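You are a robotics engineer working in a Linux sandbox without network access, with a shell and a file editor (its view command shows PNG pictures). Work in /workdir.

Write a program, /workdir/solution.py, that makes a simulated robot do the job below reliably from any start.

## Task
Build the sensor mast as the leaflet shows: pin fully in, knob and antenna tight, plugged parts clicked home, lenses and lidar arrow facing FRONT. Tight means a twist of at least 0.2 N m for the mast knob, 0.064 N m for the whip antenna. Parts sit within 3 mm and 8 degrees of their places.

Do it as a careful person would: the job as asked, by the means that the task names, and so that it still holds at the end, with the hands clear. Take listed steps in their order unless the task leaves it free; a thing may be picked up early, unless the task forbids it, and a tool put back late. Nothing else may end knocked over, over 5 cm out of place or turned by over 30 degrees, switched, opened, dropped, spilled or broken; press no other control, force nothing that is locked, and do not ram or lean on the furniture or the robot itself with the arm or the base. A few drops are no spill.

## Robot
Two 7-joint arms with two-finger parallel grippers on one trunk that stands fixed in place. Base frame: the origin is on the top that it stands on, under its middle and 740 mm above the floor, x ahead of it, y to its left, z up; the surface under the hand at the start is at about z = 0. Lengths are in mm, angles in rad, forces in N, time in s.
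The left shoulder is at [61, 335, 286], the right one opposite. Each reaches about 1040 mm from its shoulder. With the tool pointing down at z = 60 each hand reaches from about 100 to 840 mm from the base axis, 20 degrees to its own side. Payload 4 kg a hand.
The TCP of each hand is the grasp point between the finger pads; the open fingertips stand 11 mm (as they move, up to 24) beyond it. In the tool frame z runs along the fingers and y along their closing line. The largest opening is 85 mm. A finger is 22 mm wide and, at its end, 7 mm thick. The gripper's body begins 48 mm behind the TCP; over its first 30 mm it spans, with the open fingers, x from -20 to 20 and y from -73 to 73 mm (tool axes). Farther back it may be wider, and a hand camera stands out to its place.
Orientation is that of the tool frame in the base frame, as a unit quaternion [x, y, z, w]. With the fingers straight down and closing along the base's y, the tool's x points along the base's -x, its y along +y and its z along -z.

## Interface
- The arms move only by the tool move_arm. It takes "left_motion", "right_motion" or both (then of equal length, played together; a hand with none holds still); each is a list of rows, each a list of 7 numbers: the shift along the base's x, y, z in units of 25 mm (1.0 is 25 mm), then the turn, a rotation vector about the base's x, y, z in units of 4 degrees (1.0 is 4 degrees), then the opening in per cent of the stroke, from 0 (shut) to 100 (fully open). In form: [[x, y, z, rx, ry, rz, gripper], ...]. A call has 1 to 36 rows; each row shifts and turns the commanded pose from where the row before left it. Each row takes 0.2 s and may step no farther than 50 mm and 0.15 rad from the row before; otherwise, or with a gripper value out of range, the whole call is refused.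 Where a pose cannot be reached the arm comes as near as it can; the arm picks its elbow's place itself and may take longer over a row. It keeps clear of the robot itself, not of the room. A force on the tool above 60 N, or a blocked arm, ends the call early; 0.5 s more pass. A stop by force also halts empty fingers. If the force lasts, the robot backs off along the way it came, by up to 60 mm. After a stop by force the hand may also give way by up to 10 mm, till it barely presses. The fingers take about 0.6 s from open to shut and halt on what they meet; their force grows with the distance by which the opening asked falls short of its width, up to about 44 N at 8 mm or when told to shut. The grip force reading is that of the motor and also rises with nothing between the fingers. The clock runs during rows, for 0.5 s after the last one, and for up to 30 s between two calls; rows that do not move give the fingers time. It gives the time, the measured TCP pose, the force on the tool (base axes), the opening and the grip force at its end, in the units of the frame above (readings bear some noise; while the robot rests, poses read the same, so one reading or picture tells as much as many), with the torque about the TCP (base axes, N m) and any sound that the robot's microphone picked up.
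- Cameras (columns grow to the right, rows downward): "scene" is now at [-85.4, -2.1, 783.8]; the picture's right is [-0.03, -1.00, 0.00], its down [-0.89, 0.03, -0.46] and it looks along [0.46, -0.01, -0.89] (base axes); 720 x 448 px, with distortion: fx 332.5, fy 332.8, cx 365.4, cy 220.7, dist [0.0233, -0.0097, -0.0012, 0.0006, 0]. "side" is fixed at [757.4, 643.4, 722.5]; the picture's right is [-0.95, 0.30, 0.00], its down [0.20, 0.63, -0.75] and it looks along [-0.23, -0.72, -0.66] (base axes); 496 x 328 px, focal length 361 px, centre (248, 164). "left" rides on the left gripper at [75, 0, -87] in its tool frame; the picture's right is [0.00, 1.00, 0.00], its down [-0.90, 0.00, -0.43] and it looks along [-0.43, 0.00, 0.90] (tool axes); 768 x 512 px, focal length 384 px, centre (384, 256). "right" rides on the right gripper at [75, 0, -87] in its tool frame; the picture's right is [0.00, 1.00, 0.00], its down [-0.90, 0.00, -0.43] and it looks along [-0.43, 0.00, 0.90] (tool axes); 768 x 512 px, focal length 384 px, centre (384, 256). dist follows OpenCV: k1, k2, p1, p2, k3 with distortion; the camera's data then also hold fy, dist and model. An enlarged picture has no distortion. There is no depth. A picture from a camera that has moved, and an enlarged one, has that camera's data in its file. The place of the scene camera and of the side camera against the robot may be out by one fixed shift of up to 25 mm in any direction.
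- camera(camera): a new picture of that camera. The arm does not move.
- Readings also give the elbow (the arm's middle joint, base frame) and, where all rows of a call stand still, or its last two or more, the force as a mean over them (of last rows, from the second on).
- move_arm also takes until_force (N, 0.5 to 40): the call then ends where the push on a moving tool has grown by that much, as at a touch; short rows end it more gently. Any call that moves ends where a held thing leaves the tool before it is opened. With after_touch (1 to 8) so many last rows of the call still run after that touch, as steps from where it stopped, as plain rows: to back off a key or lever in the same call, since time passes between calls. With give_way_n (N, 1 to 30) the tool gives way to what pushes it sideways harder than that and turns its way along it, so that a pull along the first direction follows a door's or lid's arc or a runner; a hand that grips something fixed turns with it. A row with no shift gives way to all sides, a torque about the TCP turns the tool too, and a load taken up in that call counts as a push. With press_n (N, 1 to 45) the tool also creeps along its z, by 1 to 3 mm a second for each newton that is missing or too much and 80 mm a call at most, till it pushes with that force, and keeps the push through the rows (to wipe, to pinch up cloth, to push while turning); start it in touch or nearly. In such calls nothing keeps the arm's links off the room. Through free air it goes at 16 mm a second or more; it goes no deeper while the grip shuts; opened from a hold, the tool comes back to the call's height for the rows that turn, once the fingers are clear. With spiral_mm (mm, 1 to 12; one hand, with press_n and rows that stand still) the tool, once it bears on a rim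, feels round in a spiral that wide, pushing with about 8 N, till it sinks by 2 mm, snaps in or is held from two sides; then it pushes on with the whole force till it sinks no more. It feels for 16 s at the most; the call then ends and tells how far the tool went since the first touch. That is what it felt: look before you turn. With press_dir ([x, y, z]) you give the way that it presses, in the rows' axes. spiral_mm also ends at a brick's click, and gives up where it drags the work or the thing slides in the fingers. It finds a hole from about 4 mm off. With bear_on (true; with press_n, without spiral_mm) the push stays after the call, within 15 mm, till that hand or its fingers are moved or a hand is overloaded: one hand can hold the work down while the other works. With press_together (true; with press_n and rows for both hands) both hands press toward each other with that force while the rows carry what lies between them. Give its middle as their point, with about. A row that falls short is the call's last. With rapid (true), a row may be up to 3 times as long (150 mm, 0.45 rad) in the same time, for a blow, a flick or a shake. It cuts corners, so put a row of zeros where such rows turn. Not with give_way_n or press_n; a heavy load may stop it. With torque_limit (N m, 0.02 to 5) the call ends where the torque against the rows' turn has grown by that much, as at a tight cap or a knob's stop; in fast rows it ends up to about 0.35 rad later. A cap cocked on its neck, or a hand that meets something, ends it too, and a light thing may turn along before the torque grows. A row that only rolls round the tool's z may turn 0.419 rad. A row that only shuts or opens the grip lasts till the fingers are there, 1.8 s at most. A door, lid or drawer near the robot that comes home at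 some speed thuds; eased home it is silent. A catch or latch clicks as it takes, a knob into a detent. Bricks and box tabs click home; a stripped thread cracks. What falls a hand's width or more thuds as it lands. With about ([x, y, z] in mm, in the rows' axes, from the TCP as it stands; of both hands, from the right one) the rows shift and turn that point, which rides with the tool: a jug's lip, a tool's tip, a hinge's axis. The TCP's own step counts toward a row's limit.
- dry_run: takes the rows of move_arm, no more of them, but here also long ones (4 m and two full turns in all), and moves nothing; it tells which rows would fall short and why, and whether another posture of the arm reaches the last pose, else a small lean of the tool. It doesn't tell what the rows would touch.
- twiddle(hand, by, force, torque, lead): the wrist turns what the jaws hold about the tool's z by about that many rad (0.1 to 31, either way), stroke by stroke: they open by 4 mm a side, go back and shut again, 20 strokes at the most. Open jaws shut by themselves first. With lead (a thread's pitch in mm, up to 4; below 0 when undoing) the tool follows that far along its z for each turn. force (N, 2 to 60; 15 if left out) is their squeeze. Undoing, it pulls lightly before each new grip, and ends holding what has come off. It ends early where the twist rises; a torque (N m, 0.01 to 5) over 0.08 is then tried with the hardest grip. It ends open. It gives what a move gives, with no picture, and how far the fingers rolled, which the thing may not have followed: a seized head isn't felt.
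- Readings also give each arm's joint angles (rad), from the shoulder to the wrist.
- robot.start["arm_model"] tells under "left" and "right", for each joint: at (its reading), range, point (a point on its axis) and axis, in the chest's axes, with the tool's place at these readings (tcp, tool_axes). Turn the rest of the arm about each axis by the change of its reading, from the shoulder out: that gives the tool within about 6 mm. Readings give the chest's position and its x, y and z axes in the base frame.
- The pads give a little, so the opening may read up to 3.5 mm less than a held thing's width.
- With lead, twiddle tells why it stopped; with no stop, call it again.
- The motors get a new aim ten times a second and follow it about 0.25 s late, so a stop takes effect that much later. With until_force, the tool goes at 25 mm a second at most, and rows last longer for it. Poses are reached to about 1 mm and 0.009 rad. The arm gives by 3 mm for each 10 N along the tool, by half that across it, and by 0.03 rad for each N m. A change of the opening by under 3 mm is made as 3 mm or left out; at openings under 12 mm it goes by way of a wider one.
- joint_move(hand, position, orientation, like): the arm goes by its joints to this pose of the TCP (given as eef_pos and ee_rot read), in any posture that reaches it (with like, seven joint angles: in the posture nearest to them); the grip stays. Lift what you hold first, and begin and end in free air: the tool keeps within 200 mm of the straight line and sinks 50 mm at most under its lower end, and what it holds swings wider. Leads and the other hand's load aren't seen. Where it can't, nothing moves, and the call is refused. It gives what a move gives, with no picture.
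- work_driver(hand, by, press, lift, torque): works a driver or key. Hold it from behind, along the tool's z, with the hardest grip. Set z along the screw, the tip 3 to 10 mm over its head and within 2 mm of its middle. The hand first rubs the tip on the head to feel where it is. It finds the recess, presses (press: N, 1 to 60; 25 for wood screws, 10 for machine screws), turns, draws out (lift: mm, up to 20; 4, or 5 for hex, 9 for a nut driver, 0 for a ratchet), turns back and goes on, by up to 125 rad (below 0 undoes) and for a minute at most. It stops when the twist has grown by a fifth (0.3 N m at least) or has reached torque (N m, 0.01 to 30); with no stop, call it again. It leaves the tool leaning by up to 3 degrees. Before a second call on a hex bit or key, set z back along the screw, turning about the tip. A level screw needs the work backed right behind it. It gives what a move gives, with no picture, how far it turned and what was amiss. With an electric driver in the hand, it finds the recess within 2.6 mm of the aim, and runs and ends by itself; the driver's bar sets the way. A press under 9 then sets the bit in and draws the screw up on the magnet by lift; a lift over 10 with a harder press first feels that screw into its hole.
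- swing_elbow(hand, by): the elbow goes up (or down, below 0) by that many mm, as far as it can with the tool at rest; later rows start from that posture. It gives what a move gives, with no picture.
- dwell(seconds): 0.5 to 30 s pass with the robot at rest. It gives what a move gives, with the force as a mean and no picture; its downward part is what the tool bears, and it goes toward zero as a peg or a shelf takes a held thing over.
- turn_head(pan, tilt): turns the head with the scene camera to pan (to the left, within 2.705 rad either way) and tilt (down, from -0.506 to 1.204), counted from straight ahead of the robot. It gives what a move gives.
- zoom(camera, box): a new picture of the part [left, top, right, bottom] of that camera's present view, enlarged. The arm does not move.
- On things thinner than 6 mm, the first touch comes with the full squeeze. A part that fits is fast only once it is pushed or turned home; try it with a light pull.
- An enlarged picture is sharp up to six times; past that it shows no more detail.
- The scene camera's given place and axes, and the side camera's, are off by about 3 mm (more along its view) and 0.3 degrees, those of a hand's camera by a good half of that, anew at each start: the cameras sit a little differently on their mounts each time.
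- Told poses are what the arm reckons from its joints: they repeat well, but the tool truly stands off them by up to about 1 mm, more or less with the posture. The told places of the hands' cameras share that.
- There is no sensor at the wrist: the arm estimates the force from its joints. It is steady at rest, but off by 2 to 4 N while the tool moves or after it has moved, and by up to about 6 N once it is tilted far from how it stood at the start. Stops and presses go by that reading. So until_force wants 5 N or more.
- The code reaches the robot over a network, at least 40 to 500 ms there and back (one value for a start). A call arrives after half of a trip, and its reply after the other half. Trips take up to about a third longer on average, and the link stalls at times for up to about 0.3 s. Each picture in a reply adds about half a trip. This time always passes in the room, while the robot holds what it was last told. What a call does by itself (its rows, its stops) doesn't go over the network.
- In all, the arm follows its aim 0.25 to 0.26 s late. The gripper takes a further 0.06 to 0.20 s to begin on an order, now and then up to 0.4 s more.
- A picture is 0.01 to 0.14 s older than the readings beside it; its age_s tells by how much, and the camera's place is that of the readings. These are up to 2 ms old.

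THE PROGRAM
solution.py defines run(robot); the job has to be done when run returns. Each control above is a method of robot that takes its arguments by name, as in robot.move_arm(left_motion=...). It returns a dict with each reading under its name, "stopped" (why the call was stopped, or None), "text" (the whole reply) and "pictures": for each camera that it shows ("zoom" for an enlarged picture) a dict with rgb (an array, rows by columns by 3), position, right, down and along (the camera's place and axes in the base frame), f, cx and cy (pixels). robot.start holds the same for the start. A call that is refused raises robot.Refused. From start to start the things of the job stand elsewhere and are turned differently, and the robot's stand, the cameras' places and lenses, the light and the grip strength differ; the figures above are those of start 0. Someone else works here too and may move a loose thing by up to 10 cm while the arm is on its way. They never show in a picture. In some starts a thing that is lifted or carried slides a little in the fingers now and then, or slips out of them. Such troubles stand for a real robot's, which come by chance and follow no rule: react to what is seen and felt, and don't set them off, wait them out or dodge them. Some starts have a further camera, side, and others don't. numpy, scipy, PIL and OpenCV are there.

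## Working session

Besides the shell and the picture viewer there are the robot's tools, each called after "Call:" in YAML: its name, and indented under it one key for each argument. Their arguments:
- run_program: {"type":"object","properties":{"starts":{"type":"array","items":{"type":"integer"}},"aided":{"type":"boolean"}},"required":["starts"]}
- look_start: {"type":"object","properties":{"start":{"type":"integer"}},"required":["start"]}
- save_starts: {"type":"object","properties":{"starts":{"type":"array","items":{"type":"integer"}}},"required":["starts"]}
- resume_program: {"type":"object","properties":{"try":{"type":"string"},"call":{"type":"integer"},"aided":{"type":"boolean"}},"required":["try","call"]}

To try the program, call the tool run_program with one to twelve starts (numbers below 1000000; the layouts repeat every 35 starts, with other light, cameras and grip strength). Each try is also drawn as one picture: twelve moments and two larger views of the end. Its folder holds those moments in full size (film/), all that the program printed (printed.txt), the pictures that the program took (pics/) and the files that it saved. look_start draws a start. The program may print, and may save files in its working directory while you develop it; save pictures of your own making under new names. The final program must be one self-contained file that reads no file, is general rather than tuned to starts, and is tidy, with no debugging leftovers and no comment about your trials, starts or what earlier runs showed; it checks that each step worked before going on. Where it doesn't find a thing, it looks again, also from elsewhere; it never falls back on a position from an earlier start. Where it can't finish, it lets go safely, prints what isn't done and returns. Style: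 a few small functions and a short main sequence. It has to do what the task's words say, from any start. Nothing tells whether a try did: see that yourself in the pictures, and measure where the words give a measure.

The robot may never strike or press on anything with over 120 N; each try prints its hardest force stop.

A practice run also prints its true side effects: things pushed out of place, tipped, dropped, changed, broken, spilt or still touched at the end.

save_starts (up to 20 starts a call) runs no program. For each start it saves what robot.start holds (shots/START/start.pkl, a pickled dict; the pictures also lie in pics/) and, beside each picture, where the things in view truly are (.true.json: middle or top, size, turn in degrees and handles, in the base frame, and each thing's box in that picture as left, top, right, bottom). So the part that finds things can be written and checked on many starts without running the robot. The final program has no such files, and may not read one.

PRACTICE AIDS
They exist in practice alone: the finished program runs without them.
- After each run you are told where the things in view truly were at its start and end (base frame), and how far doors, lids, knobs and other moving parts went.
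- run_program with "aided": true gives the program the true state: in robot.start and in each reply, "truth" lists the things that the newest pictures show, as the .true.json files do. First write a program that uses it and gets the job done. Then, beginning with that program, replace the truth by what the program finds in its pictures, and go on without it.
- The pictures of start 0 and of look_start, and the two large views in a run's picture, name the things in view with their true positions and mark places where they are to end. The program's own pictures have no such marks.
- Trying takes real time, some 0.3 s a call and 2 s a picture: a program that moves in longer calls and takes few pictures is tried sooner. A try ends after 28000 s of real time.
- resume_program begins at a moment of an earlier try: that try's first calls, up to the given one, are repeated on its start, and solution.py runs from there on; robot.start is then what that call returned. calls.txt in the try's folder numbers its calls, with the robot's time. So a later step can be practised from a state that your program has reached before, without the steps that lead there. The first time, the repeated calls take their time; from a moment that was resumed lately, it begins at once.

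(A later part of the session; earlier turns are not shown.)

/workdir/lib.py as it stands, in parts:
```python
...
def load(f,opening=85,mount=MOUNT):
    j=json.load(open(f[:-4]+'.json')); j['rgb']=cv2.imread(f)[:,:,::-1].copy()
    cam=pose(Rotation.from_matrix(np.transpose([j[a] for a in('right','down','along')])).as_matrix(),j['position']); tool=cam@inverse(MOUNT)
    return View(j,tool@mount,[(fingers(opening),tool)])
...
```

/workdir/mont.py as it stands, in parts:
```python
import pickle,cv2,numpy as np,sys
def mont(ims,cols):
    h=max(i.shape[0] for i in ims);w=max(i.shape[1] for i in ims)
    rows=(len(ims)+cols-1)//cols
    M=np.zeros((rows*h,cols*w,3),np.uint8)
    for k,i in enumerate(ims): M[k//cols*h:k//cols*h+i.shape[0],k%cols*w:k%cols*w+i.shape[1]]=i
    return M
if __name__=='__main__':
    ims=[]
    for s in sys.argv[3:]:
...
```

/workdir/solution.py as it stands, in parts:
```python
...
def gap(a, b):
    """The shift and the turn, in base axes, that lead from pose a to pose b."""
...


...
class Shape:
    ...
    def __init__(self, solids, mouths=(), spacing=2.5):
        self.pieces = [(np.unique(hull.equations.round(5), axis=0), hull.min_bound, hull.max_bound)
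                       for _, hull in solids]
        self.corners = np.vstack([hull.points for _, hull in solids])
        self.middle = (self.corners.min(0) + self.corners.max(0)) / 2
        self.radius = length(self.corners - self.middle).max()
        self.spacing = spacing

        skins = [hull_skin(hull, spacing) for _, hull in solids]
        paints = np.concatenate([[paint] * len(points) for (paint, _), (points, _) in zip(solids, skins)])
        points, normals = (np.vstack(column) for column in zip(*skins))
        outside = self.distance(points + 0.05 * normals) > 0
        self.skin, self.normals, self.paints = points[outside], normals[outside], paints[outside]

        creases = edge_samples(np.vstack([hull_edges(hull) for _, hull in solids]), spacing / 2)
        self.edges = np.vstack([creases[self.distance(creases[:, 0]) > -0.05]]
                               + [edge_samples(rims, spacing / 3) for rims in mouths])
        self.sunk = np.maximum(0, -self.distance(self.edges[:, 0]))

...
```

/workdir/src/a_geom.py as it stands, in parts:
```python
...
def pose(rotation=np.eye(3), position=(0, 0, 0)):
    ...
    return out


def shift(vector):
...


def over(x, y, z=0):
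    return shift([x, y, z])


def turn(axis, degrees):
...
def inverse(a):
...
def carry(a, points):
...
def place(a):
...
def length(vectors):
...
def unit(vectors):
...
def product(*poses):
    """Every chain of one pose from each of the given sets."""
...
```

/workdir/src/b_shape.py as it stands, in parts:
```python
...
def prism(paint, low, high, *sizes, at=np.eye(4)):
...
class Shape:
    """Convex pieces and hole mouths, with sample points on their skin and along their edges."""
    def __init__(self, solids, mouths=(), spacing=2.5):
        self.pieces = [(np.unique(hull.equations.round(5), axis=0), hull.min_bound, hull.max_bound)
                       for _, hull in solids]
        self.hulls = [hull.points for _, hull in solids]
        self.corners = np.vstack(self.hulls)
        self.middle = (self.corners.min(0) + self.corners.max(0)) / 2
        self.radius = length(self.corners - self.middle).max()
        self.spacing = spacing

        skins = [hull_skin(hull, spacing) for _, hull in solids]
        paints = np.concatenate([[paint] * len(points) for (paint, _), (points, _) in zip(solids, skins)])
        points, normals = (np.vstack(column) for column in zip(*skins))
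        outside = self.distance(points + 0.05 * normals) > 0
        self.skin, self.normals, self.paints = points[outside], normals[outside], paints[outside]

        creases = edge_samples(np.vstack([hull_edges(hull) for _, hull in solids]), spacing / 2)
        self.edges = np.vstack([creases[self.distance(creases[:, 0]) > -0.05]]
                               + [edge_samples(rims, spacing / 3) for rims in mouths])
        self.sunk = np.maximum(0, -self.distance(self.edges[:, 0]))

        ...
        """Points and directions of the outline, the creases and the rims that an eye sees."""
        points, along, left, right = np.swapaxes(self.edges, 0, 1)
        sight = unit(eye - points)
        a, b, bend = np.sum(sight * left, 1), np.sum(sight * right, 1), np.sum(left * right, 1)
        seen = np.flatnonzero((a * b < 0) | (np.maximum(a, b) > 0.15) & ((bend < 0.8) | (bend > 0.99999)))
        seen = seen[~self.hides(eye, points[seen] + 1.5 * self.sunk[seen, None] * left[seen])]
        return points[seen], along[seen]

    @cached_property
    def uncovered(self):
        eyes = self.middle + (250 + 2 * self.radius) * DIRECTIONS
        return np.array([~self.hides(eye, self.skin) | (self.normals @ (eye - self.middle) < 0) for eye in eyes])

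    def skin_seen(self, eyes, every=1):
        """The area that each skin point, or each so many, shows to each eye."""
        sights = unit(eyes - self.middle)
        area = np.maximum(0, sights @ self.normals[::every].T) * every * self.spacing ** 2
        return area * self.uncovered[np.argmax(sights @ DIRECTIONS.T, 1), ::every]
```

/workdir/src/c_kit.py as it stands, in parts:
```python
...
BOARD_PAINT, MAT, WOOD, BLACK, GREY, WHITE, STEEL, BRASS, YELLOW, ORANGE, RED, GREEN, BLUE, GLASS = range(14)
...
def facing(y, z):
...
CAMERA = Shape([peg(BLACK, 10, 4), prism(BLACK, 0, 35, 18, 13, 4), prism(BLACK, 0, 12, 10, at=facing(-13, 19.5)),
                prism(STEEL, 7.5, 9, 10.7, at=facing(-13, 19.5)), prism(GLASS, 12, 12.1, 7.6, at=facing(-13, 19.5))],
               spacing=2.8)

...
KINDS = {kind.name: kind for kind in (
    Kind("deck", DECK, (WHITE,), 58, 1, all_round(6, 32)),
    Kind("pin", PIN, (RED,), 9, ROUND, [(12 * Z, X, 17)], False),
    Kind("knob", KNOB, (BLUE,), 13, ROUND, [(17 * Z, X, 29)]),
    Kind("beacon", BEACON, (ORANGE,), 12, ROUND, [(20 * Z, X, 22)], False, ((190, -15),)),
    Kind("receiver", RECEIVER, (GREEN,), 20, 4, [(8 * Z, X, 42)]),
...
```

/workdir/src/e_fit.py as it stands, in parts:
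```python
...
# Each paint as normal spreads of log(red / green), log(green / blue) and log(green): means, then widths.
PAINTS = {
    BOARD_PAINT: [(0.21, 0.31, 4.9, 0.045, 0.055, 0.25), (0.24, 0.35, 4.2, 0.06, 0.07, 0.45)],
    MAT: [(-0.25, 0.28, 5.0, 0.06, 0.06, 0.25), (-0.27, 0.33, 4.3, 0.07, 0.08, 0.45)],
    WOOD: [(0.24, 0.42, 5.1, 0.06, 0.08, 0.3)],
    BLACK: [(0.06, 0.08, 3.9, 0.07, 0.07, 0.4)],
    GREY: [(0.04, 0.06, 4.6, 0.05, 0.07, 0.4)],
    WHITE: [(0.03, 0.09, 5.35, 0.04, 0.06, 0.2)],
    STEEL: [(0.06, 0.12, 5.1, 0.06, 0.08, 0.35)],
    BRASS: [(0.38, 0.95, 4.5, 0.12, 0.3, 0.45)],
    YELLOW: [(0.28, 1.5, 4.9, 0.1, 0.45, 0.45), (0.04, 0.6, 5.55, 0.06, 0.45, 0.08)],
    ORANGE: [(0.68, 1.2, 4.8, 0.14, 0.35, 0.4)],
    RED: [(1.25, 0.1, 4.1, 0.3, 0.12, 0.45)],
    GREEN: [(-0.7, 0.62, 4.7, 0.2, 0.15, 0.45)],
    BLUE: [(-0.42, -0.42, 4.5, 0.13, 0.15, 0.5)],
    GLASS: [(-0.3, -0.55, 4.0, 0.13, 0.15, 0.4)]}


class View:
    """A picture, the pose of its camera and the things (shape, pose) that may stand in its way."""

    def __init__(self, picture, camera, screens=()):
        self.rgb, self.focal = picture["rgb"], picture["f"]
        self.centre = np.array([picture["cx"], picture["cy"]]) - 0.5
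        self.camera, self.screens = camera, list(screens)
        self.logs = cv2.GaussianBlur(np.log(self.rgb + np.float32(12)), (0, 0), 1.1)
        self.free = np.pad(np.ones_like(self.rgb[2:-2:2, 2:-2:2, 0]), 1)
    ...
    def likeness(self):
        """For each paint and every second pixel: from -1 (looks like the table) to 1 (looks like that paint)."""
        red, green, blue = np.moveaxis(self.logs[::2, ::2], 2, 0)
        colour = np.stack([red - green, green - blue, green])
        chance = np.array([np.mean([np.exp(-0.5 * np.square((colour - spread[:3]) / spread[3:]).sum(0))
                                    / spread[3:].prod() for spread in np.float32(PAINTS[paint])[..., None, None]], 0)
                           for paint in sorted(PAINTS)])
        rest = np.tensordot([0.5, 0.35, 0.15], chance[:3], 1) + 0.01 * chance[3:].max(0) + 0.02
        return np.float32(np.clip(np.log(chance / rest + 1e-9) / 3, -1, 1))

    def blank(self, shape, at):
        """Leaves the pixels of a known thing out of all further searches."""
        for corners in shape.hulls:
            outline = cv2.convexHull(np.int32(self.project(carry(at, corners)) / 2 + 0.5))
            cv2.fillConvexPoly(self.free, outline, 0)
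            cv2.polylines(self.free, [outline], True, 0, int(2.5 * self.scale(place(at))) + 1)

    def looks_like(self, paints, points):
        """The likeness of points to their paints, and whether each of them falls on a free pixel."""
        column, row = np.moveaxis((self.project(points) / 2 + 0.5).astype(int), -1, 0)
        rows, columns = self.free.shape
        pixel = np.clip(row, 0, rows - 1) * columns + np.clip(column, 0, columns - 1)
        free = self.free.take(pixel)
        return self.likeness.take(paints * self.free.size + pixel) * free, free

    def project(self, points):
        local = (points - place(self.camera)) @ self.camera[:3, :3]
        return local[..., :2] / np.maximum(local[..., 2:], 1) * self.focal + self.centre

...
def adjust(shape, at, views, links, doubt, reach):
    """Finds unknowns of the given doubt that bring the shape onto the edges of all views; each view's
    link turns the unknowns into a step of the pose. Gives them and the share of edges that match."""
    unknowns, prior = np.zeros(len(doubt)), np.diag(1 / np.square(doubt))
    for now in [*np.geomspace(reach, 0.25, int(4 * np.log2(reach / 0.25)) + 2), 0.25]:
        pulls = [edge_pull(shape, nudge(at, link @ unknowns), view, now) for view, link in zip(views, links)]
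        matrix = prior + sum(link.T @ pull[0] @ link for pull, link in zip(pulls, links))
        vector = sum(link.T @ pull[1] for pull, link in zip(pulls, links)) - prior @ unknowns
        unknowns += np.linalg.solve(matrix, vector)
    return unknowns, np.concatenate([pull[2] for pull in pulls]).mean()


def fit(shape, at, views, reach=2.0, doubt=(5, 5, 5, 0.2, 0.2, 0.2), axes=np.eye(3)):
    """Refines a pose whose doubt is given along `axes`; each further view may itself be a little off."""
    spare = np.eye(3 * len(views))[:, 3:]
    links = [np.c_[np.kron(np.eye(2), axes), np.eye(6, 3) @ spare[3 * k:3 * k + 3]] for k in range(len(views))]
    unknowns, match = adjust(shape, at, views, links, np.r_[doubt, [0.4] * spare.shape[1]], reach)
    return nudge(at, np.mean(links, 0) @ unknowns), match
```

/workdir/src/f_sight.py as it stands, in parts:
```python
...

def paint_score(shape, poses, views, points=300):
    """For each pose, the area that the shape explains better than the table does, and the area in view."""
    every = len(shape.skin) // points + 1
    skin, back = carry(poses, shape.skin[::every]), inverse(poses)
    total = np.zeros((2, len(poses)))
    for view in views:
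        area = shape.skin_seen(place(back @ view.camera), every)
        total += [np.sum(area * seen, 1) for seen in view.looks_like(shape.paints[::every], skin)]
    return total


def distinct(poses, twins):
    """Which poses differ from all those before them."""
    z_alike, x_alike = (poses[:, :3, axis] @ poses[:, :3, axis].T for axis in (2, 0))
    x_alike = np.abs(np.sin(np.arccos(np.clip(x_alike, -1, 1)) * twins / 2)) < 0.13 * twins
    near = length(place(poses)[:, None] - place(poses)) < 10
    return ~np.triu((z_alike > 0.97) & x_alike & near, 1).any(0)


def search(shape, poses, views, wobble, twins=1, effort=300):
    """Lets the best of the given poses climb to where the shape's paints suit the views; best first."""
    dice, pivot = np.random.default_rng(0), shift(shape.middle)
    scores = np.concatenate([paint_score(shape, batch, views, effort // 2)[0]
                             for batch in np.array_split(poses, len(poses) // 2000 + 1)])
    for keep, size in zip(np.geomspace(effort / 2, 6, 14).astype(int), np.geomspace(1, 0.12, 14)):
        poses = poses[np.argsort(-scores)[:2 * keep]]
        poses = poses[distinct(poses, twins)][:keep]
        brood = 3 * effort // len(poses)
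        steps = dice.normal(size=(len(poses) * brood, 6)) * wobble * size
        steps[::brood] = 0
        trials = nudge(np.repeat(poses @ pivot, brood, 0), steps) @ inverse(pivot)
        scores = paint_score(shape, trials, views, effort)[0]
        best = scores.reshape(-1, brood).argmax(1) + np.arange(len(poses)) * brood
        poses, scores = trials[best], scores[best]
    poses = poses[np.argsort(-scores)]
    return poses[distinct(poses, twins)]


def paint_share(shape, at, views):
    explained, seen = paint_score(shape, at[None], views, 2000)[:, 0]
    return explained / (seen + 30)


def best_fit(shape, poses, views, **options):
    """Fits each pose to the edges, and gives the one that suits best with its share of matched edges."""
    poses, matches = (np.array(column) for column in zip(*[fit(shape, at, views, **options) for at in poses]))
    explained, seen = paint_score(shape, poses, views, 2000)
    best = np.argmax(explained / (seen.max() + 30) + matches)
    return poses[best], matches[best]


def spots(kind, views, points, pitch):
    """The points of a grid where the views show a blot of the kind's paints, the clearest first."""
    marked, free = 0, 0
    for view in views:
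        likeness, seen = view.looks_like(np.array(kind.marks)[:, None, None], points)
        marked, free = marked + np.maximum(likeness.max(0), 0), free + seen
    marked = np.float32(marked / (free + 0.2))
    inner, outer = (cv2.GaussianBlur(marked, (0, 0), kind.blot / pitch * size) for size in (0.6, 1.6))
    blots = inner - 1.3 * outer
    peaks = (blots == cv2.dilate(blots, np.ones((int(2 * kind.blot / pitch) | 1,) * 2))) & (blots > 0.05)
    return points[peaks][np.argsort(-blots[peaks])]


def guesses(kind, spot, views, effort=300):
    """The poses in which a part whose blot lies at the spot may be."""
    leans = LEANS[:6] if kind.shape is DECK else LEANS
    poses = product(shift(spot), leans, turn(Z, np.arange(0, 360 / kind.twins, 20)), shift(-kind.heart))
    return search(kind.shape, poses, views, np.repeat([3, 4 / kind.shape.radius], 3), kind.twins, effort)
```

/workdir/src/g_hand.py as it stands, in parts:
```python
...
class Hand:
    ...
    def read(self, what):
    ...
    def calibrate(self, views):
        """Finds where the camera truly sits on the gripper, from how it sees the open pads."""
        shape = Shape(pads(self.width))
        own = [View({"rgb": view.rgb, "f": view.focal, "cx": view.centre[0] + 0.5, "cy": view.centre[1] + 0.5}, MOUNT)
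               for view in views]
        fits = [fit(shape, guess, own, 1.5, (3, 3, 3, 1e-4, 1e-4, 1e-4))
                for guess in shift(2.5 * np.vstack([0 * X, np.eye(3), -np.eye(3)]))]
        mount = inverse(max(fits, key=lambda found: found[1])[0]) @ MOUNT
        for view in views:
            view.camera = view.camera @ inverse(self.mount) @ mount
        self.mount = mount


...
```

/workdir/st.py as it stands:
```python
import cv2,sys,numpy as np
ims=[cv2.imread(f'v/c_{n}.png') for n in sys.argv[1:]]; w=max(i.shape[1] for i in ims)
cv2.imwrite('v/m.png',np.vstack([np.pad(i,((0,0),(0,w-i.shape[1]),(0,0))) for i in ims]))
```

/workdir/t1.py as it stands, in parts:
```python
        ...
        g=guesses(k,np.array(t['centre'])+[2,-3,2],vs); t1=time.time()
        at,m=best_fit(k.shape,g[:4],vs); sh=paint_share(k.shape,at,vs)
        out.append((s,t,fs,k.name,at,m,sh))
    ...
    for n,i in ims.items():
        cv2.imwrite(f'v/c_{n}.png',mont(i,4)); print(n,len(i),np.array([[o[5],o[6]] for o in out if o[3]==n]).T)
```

```bash
cd /workdir && python3 - <<'E'
s=open('src/e_fit.py').read()
a=s.index('PAINTS = {'); b=s.index('class View')
s=s[:a]+'''PAINTS = {
    BOARD_PAINT: [(0.2, 0.32, 4.95, 0.035, 0.045, 0.18), (0.22, 0.33, 4.7, 0.04, 0.055, 0.28)],
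    MAT: [(-0.2, 0.27, 5.0, 0.045, 0.045, 0.18), (-0.19, 0.28, 4.75, 0.055, 0.055, 0.28)],
    WOOD: [(0.22, 0.4, 5.1, 0.05, 0.06, 0.3)],
    BLACK: [(0.05, 0.1, 4.35, 0.04, 0.045, 0.25), (0.08, 0.2, 3.8, 0.1, 0.11, 0.22)],
    GREY: [(0.02, 0.08, 4.75, 0.035, 0.04, 0.22), (0.07, 0.14, 4.4, 0.07, 0.07, 0.3)],
    WHITE: [(0.04, 0.11, 5.42, 0.03, 0.045, 0.12), (0.05, 0.12, 5.25, 0.03, 0.045, 0.16)],
    STEEL: [(0.06, 0.13, 5.15, 0.05, 0.07, 0.28), (0.17, 0.28, 4.8, 0.08, 0.1, 0.3)],
    BRASS: [(0.38, 0.75, 4.4, 0.08, 0.15, 0.3), (0.17, 0.45, 5.15, 0.07, 0.17, 0.25)],
    YELLOW: [(0.24, 1.3, 4.95, 0.08, 0.3, 0.32), (0.08, 0.65, 5.45, 0.07, 0.35, 0.13)],
    ORANGE: [(0.64, 1.5, 4.7, 0.07, 0.4, 0.28), (0.48, 0.7, 4.9, 0.1, 0.25, 0.25)],
    RED: [(1.05, 0.17, 4.25, 0.24, 0.07, 0.36)],
    GREEN: [(-0.76, 0.61, 4.85, 0.09, 0.06, 0.32), (-0.48, 0.47, 5.15, 0.12, 0.07, 0.18)],
    BLUE: [(-0.26, -0.27, 4.75, 0.09, 0.1, 0.36)],
    GLASS: [(-0.25, -0.42, 4.1, 0.09, 0.18, 0.3), (-0.12, -0.1, 4.2, 0.09, 0.12, 0.35)]}


'''+s[b:]
s=s.replace("0.01 * chance[3:].max(0) + 0.02","0.03 * chance[3:].max(0) + 0.02")
open('src/e_fit.py','w').write(s)
s=open('src/c_kit.py').read()
s=s.replace('''prism(GLASS, 12, 12.1, 7.6, at=facing(-13, 19.5))],
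               spacing=2.8)''','''prism(GLASS, 12, 12.1, 7.6, at=facing(-13, 19.5)),
                prism(BLACK, 4, 27, 13, 0.6, at=over(0, 13.5))], spacing=2.8)''')
open('src/c_kit.py','w').write(s)
s=open('src/f_sight.py').read()
s=s.replace("np.geomspace(effort / 2, 6, 14)","np.geomspace(effort / 2, effort / 20, 14)")
open('src/f_sight.py','w').write(s)
s=open('t1.py').read()
s=s.replace("at,m=best_fit(k.shape,g[:4],vs);","ms=[fit(k.shape,x,vs)[1] for x in g]; rk.setdefault(k.name,[]).append(int(np.argmax(np.array(ms)>max(ms)-.02))); at,m=best_fit(k.shape,g,vs);").replace("out=[];","out=[];rk={};").replace("print(n,len(i),","print(n,rk[n],")
open('t1.py','w').write(s)
E
OMP_NUM_THREADS=1 python3 t1.py
```

```text
0.2991769313812256 1.416865587234497
pin [0, 0, 0, 0, 0, 1, 0] [[0.64 0.62 0.6  0.64 0.61 0.61 0.57]
 [0.71 0.74 0.71 0.71 0.7  0.73 0.74]]
lidar [0, 2, 3, 4, 1, 2] [[0.65 0.6  0.65 0.63 0.65 0.65]
 [0.83 0.9  0.77 0.87 0.73 0.74]]
antenna [0, 0, 0, 0, 0, 0, 0, 0] [[0.79 0.82 0.84 0.79 0.79 0.81 0.85 0.83]
 [0.66 0.73 0.76 0.78 0.63 0.67 0.71 0.55]]
camera [0, 9, 3, 0, 11, 2, 1, 0, 2, 6, 6, 9, 0] [[0.55 0.69 0.69 0.15 0.3  0.19 0.19 0.47 0.4  0.21 0.32 0.24 0.37]
 [0.62 0.71 0.86 0.77 0.74 0.62 0.61 0.75 0.77 0.6  0.78 0.59 0.81]]
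lamp [3, 0, 6, 0, 0, 0, 0, 1, 8, 0, 0, 0, 0] [[0.5  0.57 0.6  0.7  0.62 0.67 0.69 0.57 0.53 0.62 0.58 0.6  0.71]
 [0.48 0.68 0.59 0.67 0.68 0.83 0.65 0.73 0.47 0.71 0.7  0.84 0.83]]
receiver [1, 0, 1, 1, 0, 0, 0, 0, 0, 0] [[0.74 0.7  0.77 0.77 0.75 0.77 0.77 0.77 0.75 0.74]
 [0.72 0.91 0.76 0.83 0.82 0.95 0.94 0.94 0.93 0.95]]
beacon [0, 0, 0, 0, 0, 0, 0, 0] [[0.67 0.69 0.69 0.73 0.7  0.7  0.74 0.72]
 [0.75 0.85 0.74 0.85 0.88 0.82 0.91 0.88]]
mast [6, 1, 13, 0] [[ 0.19  0.25  0.21  0.54]
 [ 0.18  0.1  -0.04  0.06]]
deck [5, 0, 1, 0] [[0.61 0.61 0.6  0.6 ]
 [0.89 0.86 0.89 0.87]]
knob [0, 0, 1, 0] [[0.66 0.62 0.58 0.63]
 [0.65 0.69 0.74 0.66]]
```

```bash
cd /workdir && cat > t3.py <<'E'
from lib import *
good=pickle.load(open('v/good.pkl','rb')); old={o[2]:o for o in pickle.load(open('v/close.pkl','rb'))}
for s,n,fs,at,m in good:
    if n!='camera': continue
    k=KINDS[n]; vs=[load(f) for f in fs]; g=guesses(k,place(at@shift(k.heart))+[2,-3,2],vs)
    g2=guesses(k,place(g@shift(k.heart))[:5].mean(0),vs)
    print(s,paint_score(CAMERA,at[None],vs,2000).T[0].round(),paint_score(CAMERA,g[:3],vs,2000)[0].round(),paint_score(CAMERA,g2[:3],vs,2000)[0].round(),place(g@shift(k.heart))[:5].mean(0)-place(at@shift(k.heart)),np.degrees(length(gap(g2,at)[:,3:]))[:5].round())
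E
OMP_NUM_THREADS=1 python3 t3.py
```

```text
0 [1988. 3166.] [2028. 1454. 1669.] [2034. 1702. 1326.] [-0.27 -0.37  0.85] [ 10.  81. 166. 180. 179.]
10 [2697. 3283.] [2506. 2601. 2640.] [2501. 2350. 2469.] [-1.77 -1.95 -2.11] [112. 114. 160. 150. 137.]
7 [2173. 2984.] [1889. 1700. 1680.] [1922. 1768. 1845.] [-1.51  1.26  4.08] [131. 109. 148. 154. 180.]
8 [2222. 3066.] [2054. 1776. 1884.] [1835. 1882. 1873.] [ 0.79 -1.23 -2.35] [109. 114. 138. 101. 101.]
8 [2468. 3015.] [2127. 2050. 1876.] [2141. 2176. 2157.] [0.48 0.46 1.6 ] [152. 132. 103. 130. 149.]
1 [2438. 3043.] [2009. 2335. 2424.] [2381. 2072. 2434.] [1.13 0.15 0.46] [116. 176. 177. 128.  98.]
12 [2047. 3068.] [1857. 1806. 1763.] [1889. 1773. 1658.] [ 2.14  0.67 -1.36] [128. 175. 138. 168. 140.]
17 [2440. 3003.] [2400. 2184. 2198.] [2405. 2123. 2221.] [-1.56  3.16  0.12] [136. 122. 180. 114. 100.]
3 [2385. 2919.] [1890. 2097. 2208.] [2031. 1890. 2215.] [-0.41 -0.31  1.16] [166. 149. 168. 164. 101.]
31 [2801. 3311.] [2790. 2472. 2692.] [2716. 2661. 2585.] [-2.1   1.9  -1.05] [174. 145. 175. 146. 142.]
```

```bash
cd /workdir && python3 - <<'E'
s=open('src/b_shape.py').read()
s=s.replace('''    @cached_property
    def uncovered''','''    @cached_property
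    def lies(self):
        """The ways in which the shape can rest on a level top, with its middle over the origin."""
        faces = ConvexHull(self.corners - self.middle).equations
        faces = faces[np.argsort(-faces[:, 3])]
        faces = faces[~np.triu(faces[:, :3] @ faces[:, :3].T > 0.92, 1).any(0)]
        spins = [Rotation.align_vectors([-Z], [face[:3]])[0].as_matrix() for face in faces]
        return pose(spins, -faces[:, 3:] * Z) @ shift(-self.middle)

    @cached_property
    def uncovered''')
open('src/b_shape.py','w').write(s)
s=open('src/f_sight.py').read()
s=s[:s.index('def guesses')]+'''def guesses(kind, spot, views, effort=300, resting=True):
    """The poses in which a part may be whose blot lies at the spot: at rest on a level top, or any."""
    if resting:
        poses = product(turn(Z, np.arange(0, 360, 15)), kind.shape.lies)
    else:
        poses = product(LEANS, turn(Z, np.arange(0, 360 / kind.twins, 20)))
    poses = pose(poses[:, :3, :3], spot) @ shift(-kind.heart)
    wobble = np.r_[3, 3, 3, np.array([not resting, not resting, 1]) * 4 / kind.shape.radius]
    return search(kind.shape, poses, views, wobble, kind.twins, effort)


'''
open('src/f_sight.py','w').write(s)
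E
python3 -c "
from lib import *
for k in KINDS.values(): print(k.name,np.degrees(np.arccos(np.clip(k.shape.lies[:,2,2],-1,1))).round())"; OMP_NUM_THREADS=1 python3 t1.py
```

```text
deck [  0. 180.  90.  90.  90.  90.]
pin [ 82.  82.  82.  82.  82.  82.  82. 180.   0.]
knob [180.   0.  62.  62.  62.  62.  62.  62.  62.  90.  90.  90.  90.  90.  90.  90.  90.]
beacon [ 91.  91.  91.  91.  91.  91.  91.  91.  91.  91.  43.  43.  43.  43.  43.  43. 137. 137. 137. 137.   0. 180.]
receiver [180.   0.  25.  25.  25.  25.  90.  90.  90.  90. 135. 135. 135. 135.]
lamp [ 90.  90.  56.  90.  90.  44.  44.  44. 180.   0.]
lidar [ 92.  92.  92.  92.  92.  92.  92.  18.  18. 180.]
camera [ 38.  90.  90.  90.  90.  90.  90. 180.   0.  34. 155.]
antenna [ 98.  98.  98.  98.  98.  98.  98.  98. 125. 125. 125. 125. 125. 125. 125.   0. 180.]
mast [ 90.  90.  90.  90.  56.  56.  56.  56.   0. 180.]
0.3022019863128662 1.5293047428131104
pin [0, 0, 0, 0, 0, 0, 0] [[0.64 0.62 0.59 0.62 0.59 0.59 0.58]
 [0.73 0.7  0.72 0.68 0.7  0.73 0.74]]
lidar [0, 0, 11, 5, 6, 4] [[0.65 0.6  0.57 0.38 0.6  0.6 ]
 [0.83 0.9  0.74 0.75 0.72 0.68]]
antenna [0, 0, 0, 0, 0, 0, 0, 0] [[0.78 0.82 0.83 0.8  0.8  0.82 0.85 0.83]
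 [0.62 0.73 0.75 0.8  0.59 0.67 0.69 0.56]]
camera [0, 4, 0, 11, 4, 5, 4, 0, 3, 14, 7, 4, 0] [[0.55 0.69 0.69 0.42 0.48 0.19 0.65 0.47 0.6  0.64 0.68 0.48 0.54]
 [0.62 0.71 0.86 0.83 0.74 0.66 0.72 0.74 0.8  0.66 0.8  0.77 0.84]]
lamp [6, 1, 0, 0, 0, 0, 0, 0, 0, 0, 0, 0, 0] [[0.48 0.57 0.59 0.69 0.62 0.67 0.69 0.53 0.6  0.62 0.58 0.6  0.71]
 [0.5  0.68 0.59 0.67 0.68 0.83 0.65 0.76 0.55 0.71 0.7  0.84 0.83]]
receiver [2, 0, 0, 0, 0, 0, 0, 0, 1, 0] [[0.74 0.7  0.77 0.77 0.75 0.77 0.77 0.79 0.74 0.74]
 [0.7  0.9  0.76 0.83 0.8  0.95 0.94 0.94 0.94 0.95]]
beacon [0, 0, 0, 0, 0, 0, 0, 0] [[0.66 0.68 0.68 0.74 0.7  0.72 0.74 0.73]
 [0.76 0.85 0.7  0.86 0.87 0.81 0.92 0.89]]
mast [1, 0, 3, 1] [[ 0.51  0.43  0.53  0.57]
 [-0.04  0.14  0.    0.07]]
deck [0, 2, 1, 1] [[0.59 0.71 0.7  0.7 ]
 [0.89 0.78 0.8  0.8 ]]
knob [0, 0, 0, 0] [[0.66 0.6  0.58 0.61]
 [0.66 0.69 0.71 0.64]]
```

```bash
cd /workdir && python3 - <<'E'
s=open('src/b_shape.py').read()
s=s.replace('''        self.hulls = [hull.points for _, hull in solids]
        self.corners = np.vstack(self.hulls)
''','''        self.corners = np.vstack([hull.points for _, hull in solids])
''').replace("        self.spacing = spacing\n","        self.solids, self.spacing = solids, spacing\n")
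s=s.replace('''    @cached_property
    def lies''','''    @cached_property
    def rough(self):
        return Shape(self.solids, spacing=2 * self.spacing)

    @cached_property
    def lies''').replace("> 0.92, 1)","> 0.97, 1)")
s=s[:s.index('    def skin_seen')]+'''    def skin_seen(self, eyes):
        """The area that each skin point shows to each eye."""
        sights = unit(eyes - self.middle)
        area = np.maximum(0, np.float32(sights) @ np.float32(self.normals.T * self.spacing ** 2))
        return area * self.uncovered[np.argmax(sights @ DIRECTIONS.T, 1)]


'''
open('src/b_shape.py','w').write(s)
s=open('src/e_fit.py').read()
s=s.replace("for corners in shape.hulls:","for _, hull in shape.solids:").replace("carry(at, corners)","carry(at, hull.points)")
a=s.index('    def looks_like'); b=s.index('    def project')
s=s[:a]+'''    def pixels(self, points, poses=np.eye(4)[None]):
        """Where the points fall in `free`, as flat indices, when each of the poses carries them."""
        lens = np.c_[np.diag([self.focal, self.focal, 0])[:, :2], [*self.centre + 1, 2], np.zeros(3)]
        chains = np.float32(np.swapaxes(lens @ inverse(self.camera) @ poses, 0, 1), order="C")
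        across, down, depth = chains @ np.float32(np.c_[points, np.ones(len(points))].T)
        depth, (rows, columns) = np.maximum(depth, 1), self.free.shape
        return np.int32(np.clip(down / depth, 0, rows - 1)) * columns + np.int32(np.clip(across / depth, 0, columns - 1))

'''+s[b:]
s=s.replace('np.float32(np.swapaxes(lens @ inverse(self.camera) @ poses, 0, 1), order="C")','np.swapaxes(lens @ inverse(self.camera) @ poses, 0, 1).astype(np.float32, order="C")')
open('src/e_fit.py','w').write(s)
s=open('src/f_sight.py').read()
a=s.index('def paint_score'); b=s.index('def distinct')
s=s[:a]+'''def paint_score(shape, poses, views):
    """For each pose, the area that the shape explains better than the table does, and the area in view."""
    total, back = np.zeros((2, len(poses))), inverse(poses)
    for view in views:
        pixels = view.pixels(shape.skin, poses)
        area = shape.skin_seen(place(back @ view.camera)) * view.free.take(pixels)
        total += [np.sum(area * view.likeness.take(pixels + shape.paints * view.free.size), 1), area.sum(1)]
    return total


'''+s[b:]
s=s.replace("paint_score(shape, batch, views, effort // 2)","paint_score(shape.rough, batch, views)").replace("views, effort)[0]","views)[0]").replace("views, 2000)","views)")
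s=s.replace('''        likeness, seen = view.looks_like(np.array(kind.marks)[:, None, None], points)
        marked, free = marked + np.maximum(likeness.max(0), 0), free + seen
''','''        pixels = view.pixels(points.reshape(-1, 3)).reshape(points.shape[:2])
        marked = marked + (np.maximum(view.likeness[list(kind.marks)].max(0), 0) * view.free).take(pixels)
        free = free + view.free.take(pixels)
''')
open('src/f_sight.py','w').write(s)
E
OMP_NUM_THREADS=1 python3 t1.py camera lidar lamp deck mast; python3 st.py camera lamp deck
```

```text
0.21216630935668945 1.498849868774414
lidar [0, 0, 0, 0, 0, 0] [[0.65 0.6  0.65 0.63 0.66 0.65]
 [0.83 0.9  0.78 0.87 0.73 0.74]]
camera [0, 0, 0, 3, 0, 0, 0, 0, 0, 0, 0, 2, 0] [[0.55 0.68 0.69 0.61 0.47 0.65 0.46 0.33 0.6  0.64 0.68 0.65 0.54]
 [0.62 0.71 0.86 0.81 0.76 0.72 0.68 0.75 0.8  0.66 0.8  0.81 0.84]]
lamp [1, 0, 0, 0, 0, 0, 0, 0, 0, 0, 0, 0, 0] [[0.49 0.57 0.6  0.69 0.62 0.67 0.69 0.53 0.6  0.62 0.58 0.6  0.71]
 [0.49 0.67 0.59 0.67 0.68 0.83 0.65 0.75 0.55 0.71 0.7  0.84 0.83]]
mast [0, 3, 0, 4] [[ 0.53  0.37  0.6   0.58]
 [-0.05  0.11 -0.    0.07]]
deck [2, 2, 2, 3] [[0.67 0.73 0.7  0.7 ]
 [0.82 0.78 0.8  0.8 ]]
```

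View /workdir/v/m.png

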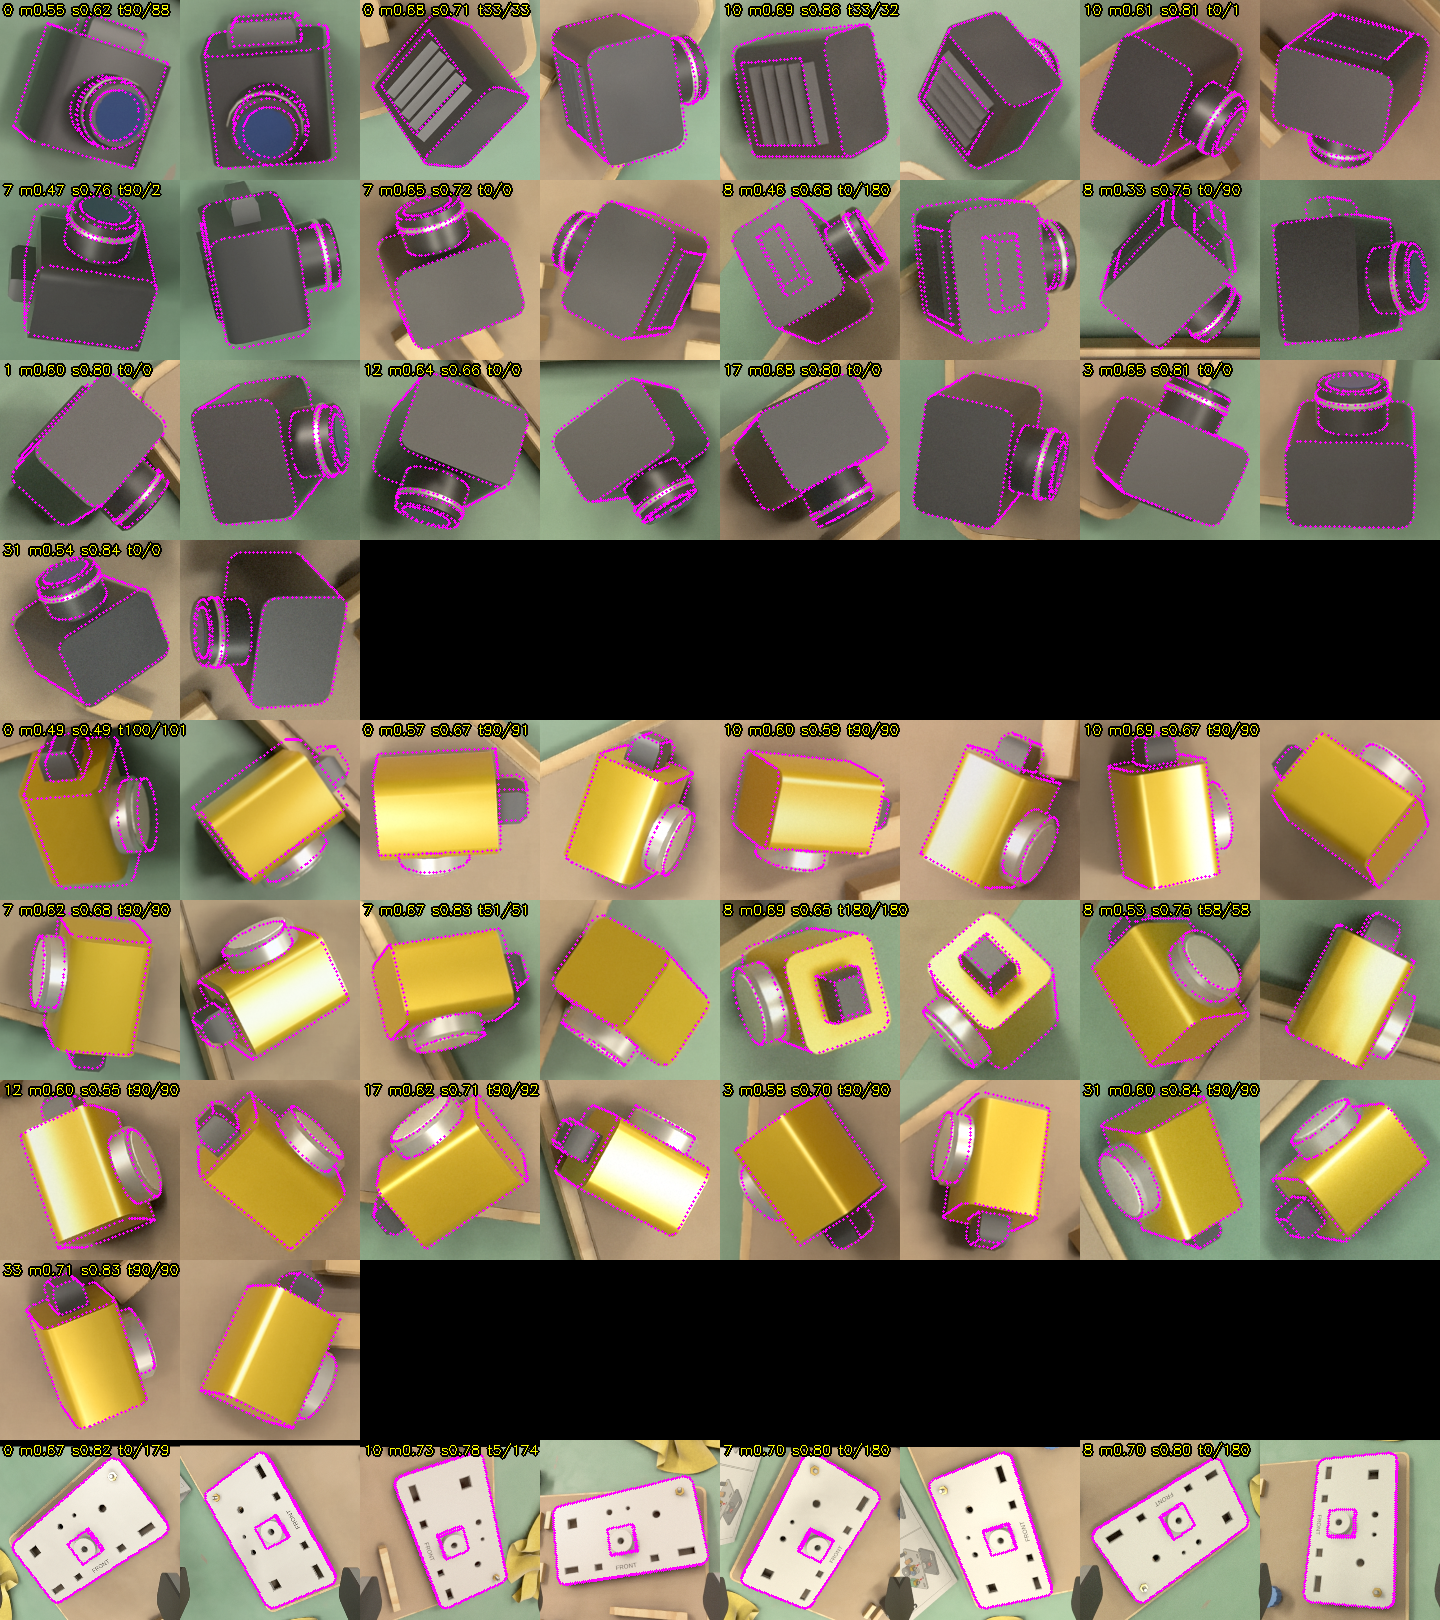

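```bash
cd /workdir && python3 - <<'E'
s=open('src/c_kit.py').read()
s=s.replace("prism(BLACK, 4, 27, 13, 0.6","prism(BLACK, 6, 29, 13, 0.6")
open('src/c_kit.py','w').write(s)
s=open('src/e_fit.py').read()
s=s.replace("Gives them and the share of edges that match.","Gives them and how well each edge point matches.").replace("for pull in pulls]).mean()","for pull in pulls])")
s=s.replace("unknowns, match = adjust","unknowns, matches = adjust").replace("@ unknowns), match\n","@ unknowns), matches\n")
open('src/e_fit.py','w').write(s)
s=open('src/g_hand.py').read()
s=s.replace("key=lambda found: found[1])","key=lambda found: found[1].mean())")
open('src/g_hand.py','w').write(s)
s=open('src/f_sight.py').read()
a=s.index('def best_fit'); b=s.index('def spots')
s=s[:a]+'''def best_fit(shape, poses, views, **options):
    """Fits each pose to the edges, and gives the one that suits best with its share of matched edges."""
    poses, matches = zip(*[fit(shape, at, views, **options) for at in poses])
    explained, seen = paint_score(shape, np.array(poses), views)
    edges = np.array([np.sum(match - 0.3) for match in matches]) / max(map(len, matches))
    best = np.argmax(explained / (seen.max() + 30) + 1.5 * edges)
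    return poses[best], matches[best].mean()


'''+s[b:]
s+='''def recognise(kind, spot, views):
    """The pose of a part near the spot, and the share of its edges that the views bear out."""
    poses = np.vstack([guesses(kind, spot, views, resting=resting)[:4] for resting in (True, False)])
    at, _ = best_fit(kind.shape, poses, views)
    flips = product(at @ shift(kind.heart), pose(Rotation.create_group("O").as_matrix()), shift(-kind.heart))
    flips = search(kind.shape, flips, views, np.repeat([kind.shape.radius / 9, 0], 3), kind.twins, 160)
    return best_fit(kind.shape, [at, *flips[:6]], views)


'''
open('src/f_sight.py','w').write(s)
s=open('t1.py').read()
a=s.index("        g=guesses"); b=s.index("sh=paint_share")
s=s[:a]+"        at,m=recognise(k,np.array(t['centre'])+np.random.randn(3)*4,vs); t1=time.time(); "+s[b:]
s=s.replace("print(n,rk[n],","print(n,[int(np.degrees(np.arccos(o[4][2,2]))-o[1]['tilt']) for o in out if o[3]==n],")
open('t1.py','w').write(s)
E
OMP_NUM_THREADS=1 python3 t1.py
```

```text
1.209249496459961 0.027128934860229492
pin [0, 1, 0, 1, 1, 0, 0] [[0.65 0.63 0.61 0.63 0.62 0.62 0.59]
 [0.7  0.72 0.71 0.72 0.69 0.74 0.71]]
lidar [-1, 1, 1, 1, 1, 0] [[0.65 0.6  0.65 0.63 0.65 0.65]
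 [0.83 0.9  0.78 0.87 0.73 0.74]]
antenna [0, 0, 0, 0, 0, 0, 0, 0] [[0.79 0.83 0.83 0.79 0.79 0.81 0.86 0.83]
 [0.63 0.72 0.77 0.79 0.63 0.68 0.71 0.58]]
camera [-1, 0, 0, 0, 0, 0, 0, 1, 0, 0, 0, 0, 0] [[0.55 0.63 0.69 0.6  0.49 0.63 0.63 0.61 0.62 0.64 0.69 0.64 0.54]
 [0.62 0.71 0.85 0.81 0.74 0.73 0.72 0.82 0.79 0.66 0.8  0.8  0.84]]
lamp [3, 1, 0, 0, 0, 0, 0, 0, 0, 1, 0, 0, 0] [[0.54 0.57 0.6  0.69 0.62 0.67 0.69 0.54 0.6  0.62 0.58 0.6  0.71]
 [0.47 0.68 0.59 0.67 0.68 0.83 0.65 0.75 0.55 0.71 0.7  0.84 0.83]]
receiver [0, 0, 0, 0, 0, -1, 0, 0, 0, 0] [[0.74 0.7  0.77 0.78 0.75 0.77 0.77 0.78 0.75 0.74]
 [0.71 0.9  0.76 0.84 0.82 0.95 0.95 0.94 0.94 0.95]]
beacon [1, 0, 0, 0, 1, 1, 1, 1] [[0.67 0.68 0.69 0.75 0.7  0.72 0.74 0.73]
 [0.74 0.86 0.73 0.85 0.87 0.84 0.91 0.89]]
mast [158, 0, 0, 0] [[ 0.2   0.58  0.6   0.58]
 [ 0.19  0.13 -0.    0.07]]
deck [0, 0, 0, 0] [[0.59 0.61 0.6  0.6 ]
 [0.89 0.86 0.89 0.87]]
knob [0, 0, 0, 0] [[0.65 0.62 0.58 0.63]
 [0.68 0.73 0.71 0.65]]
```

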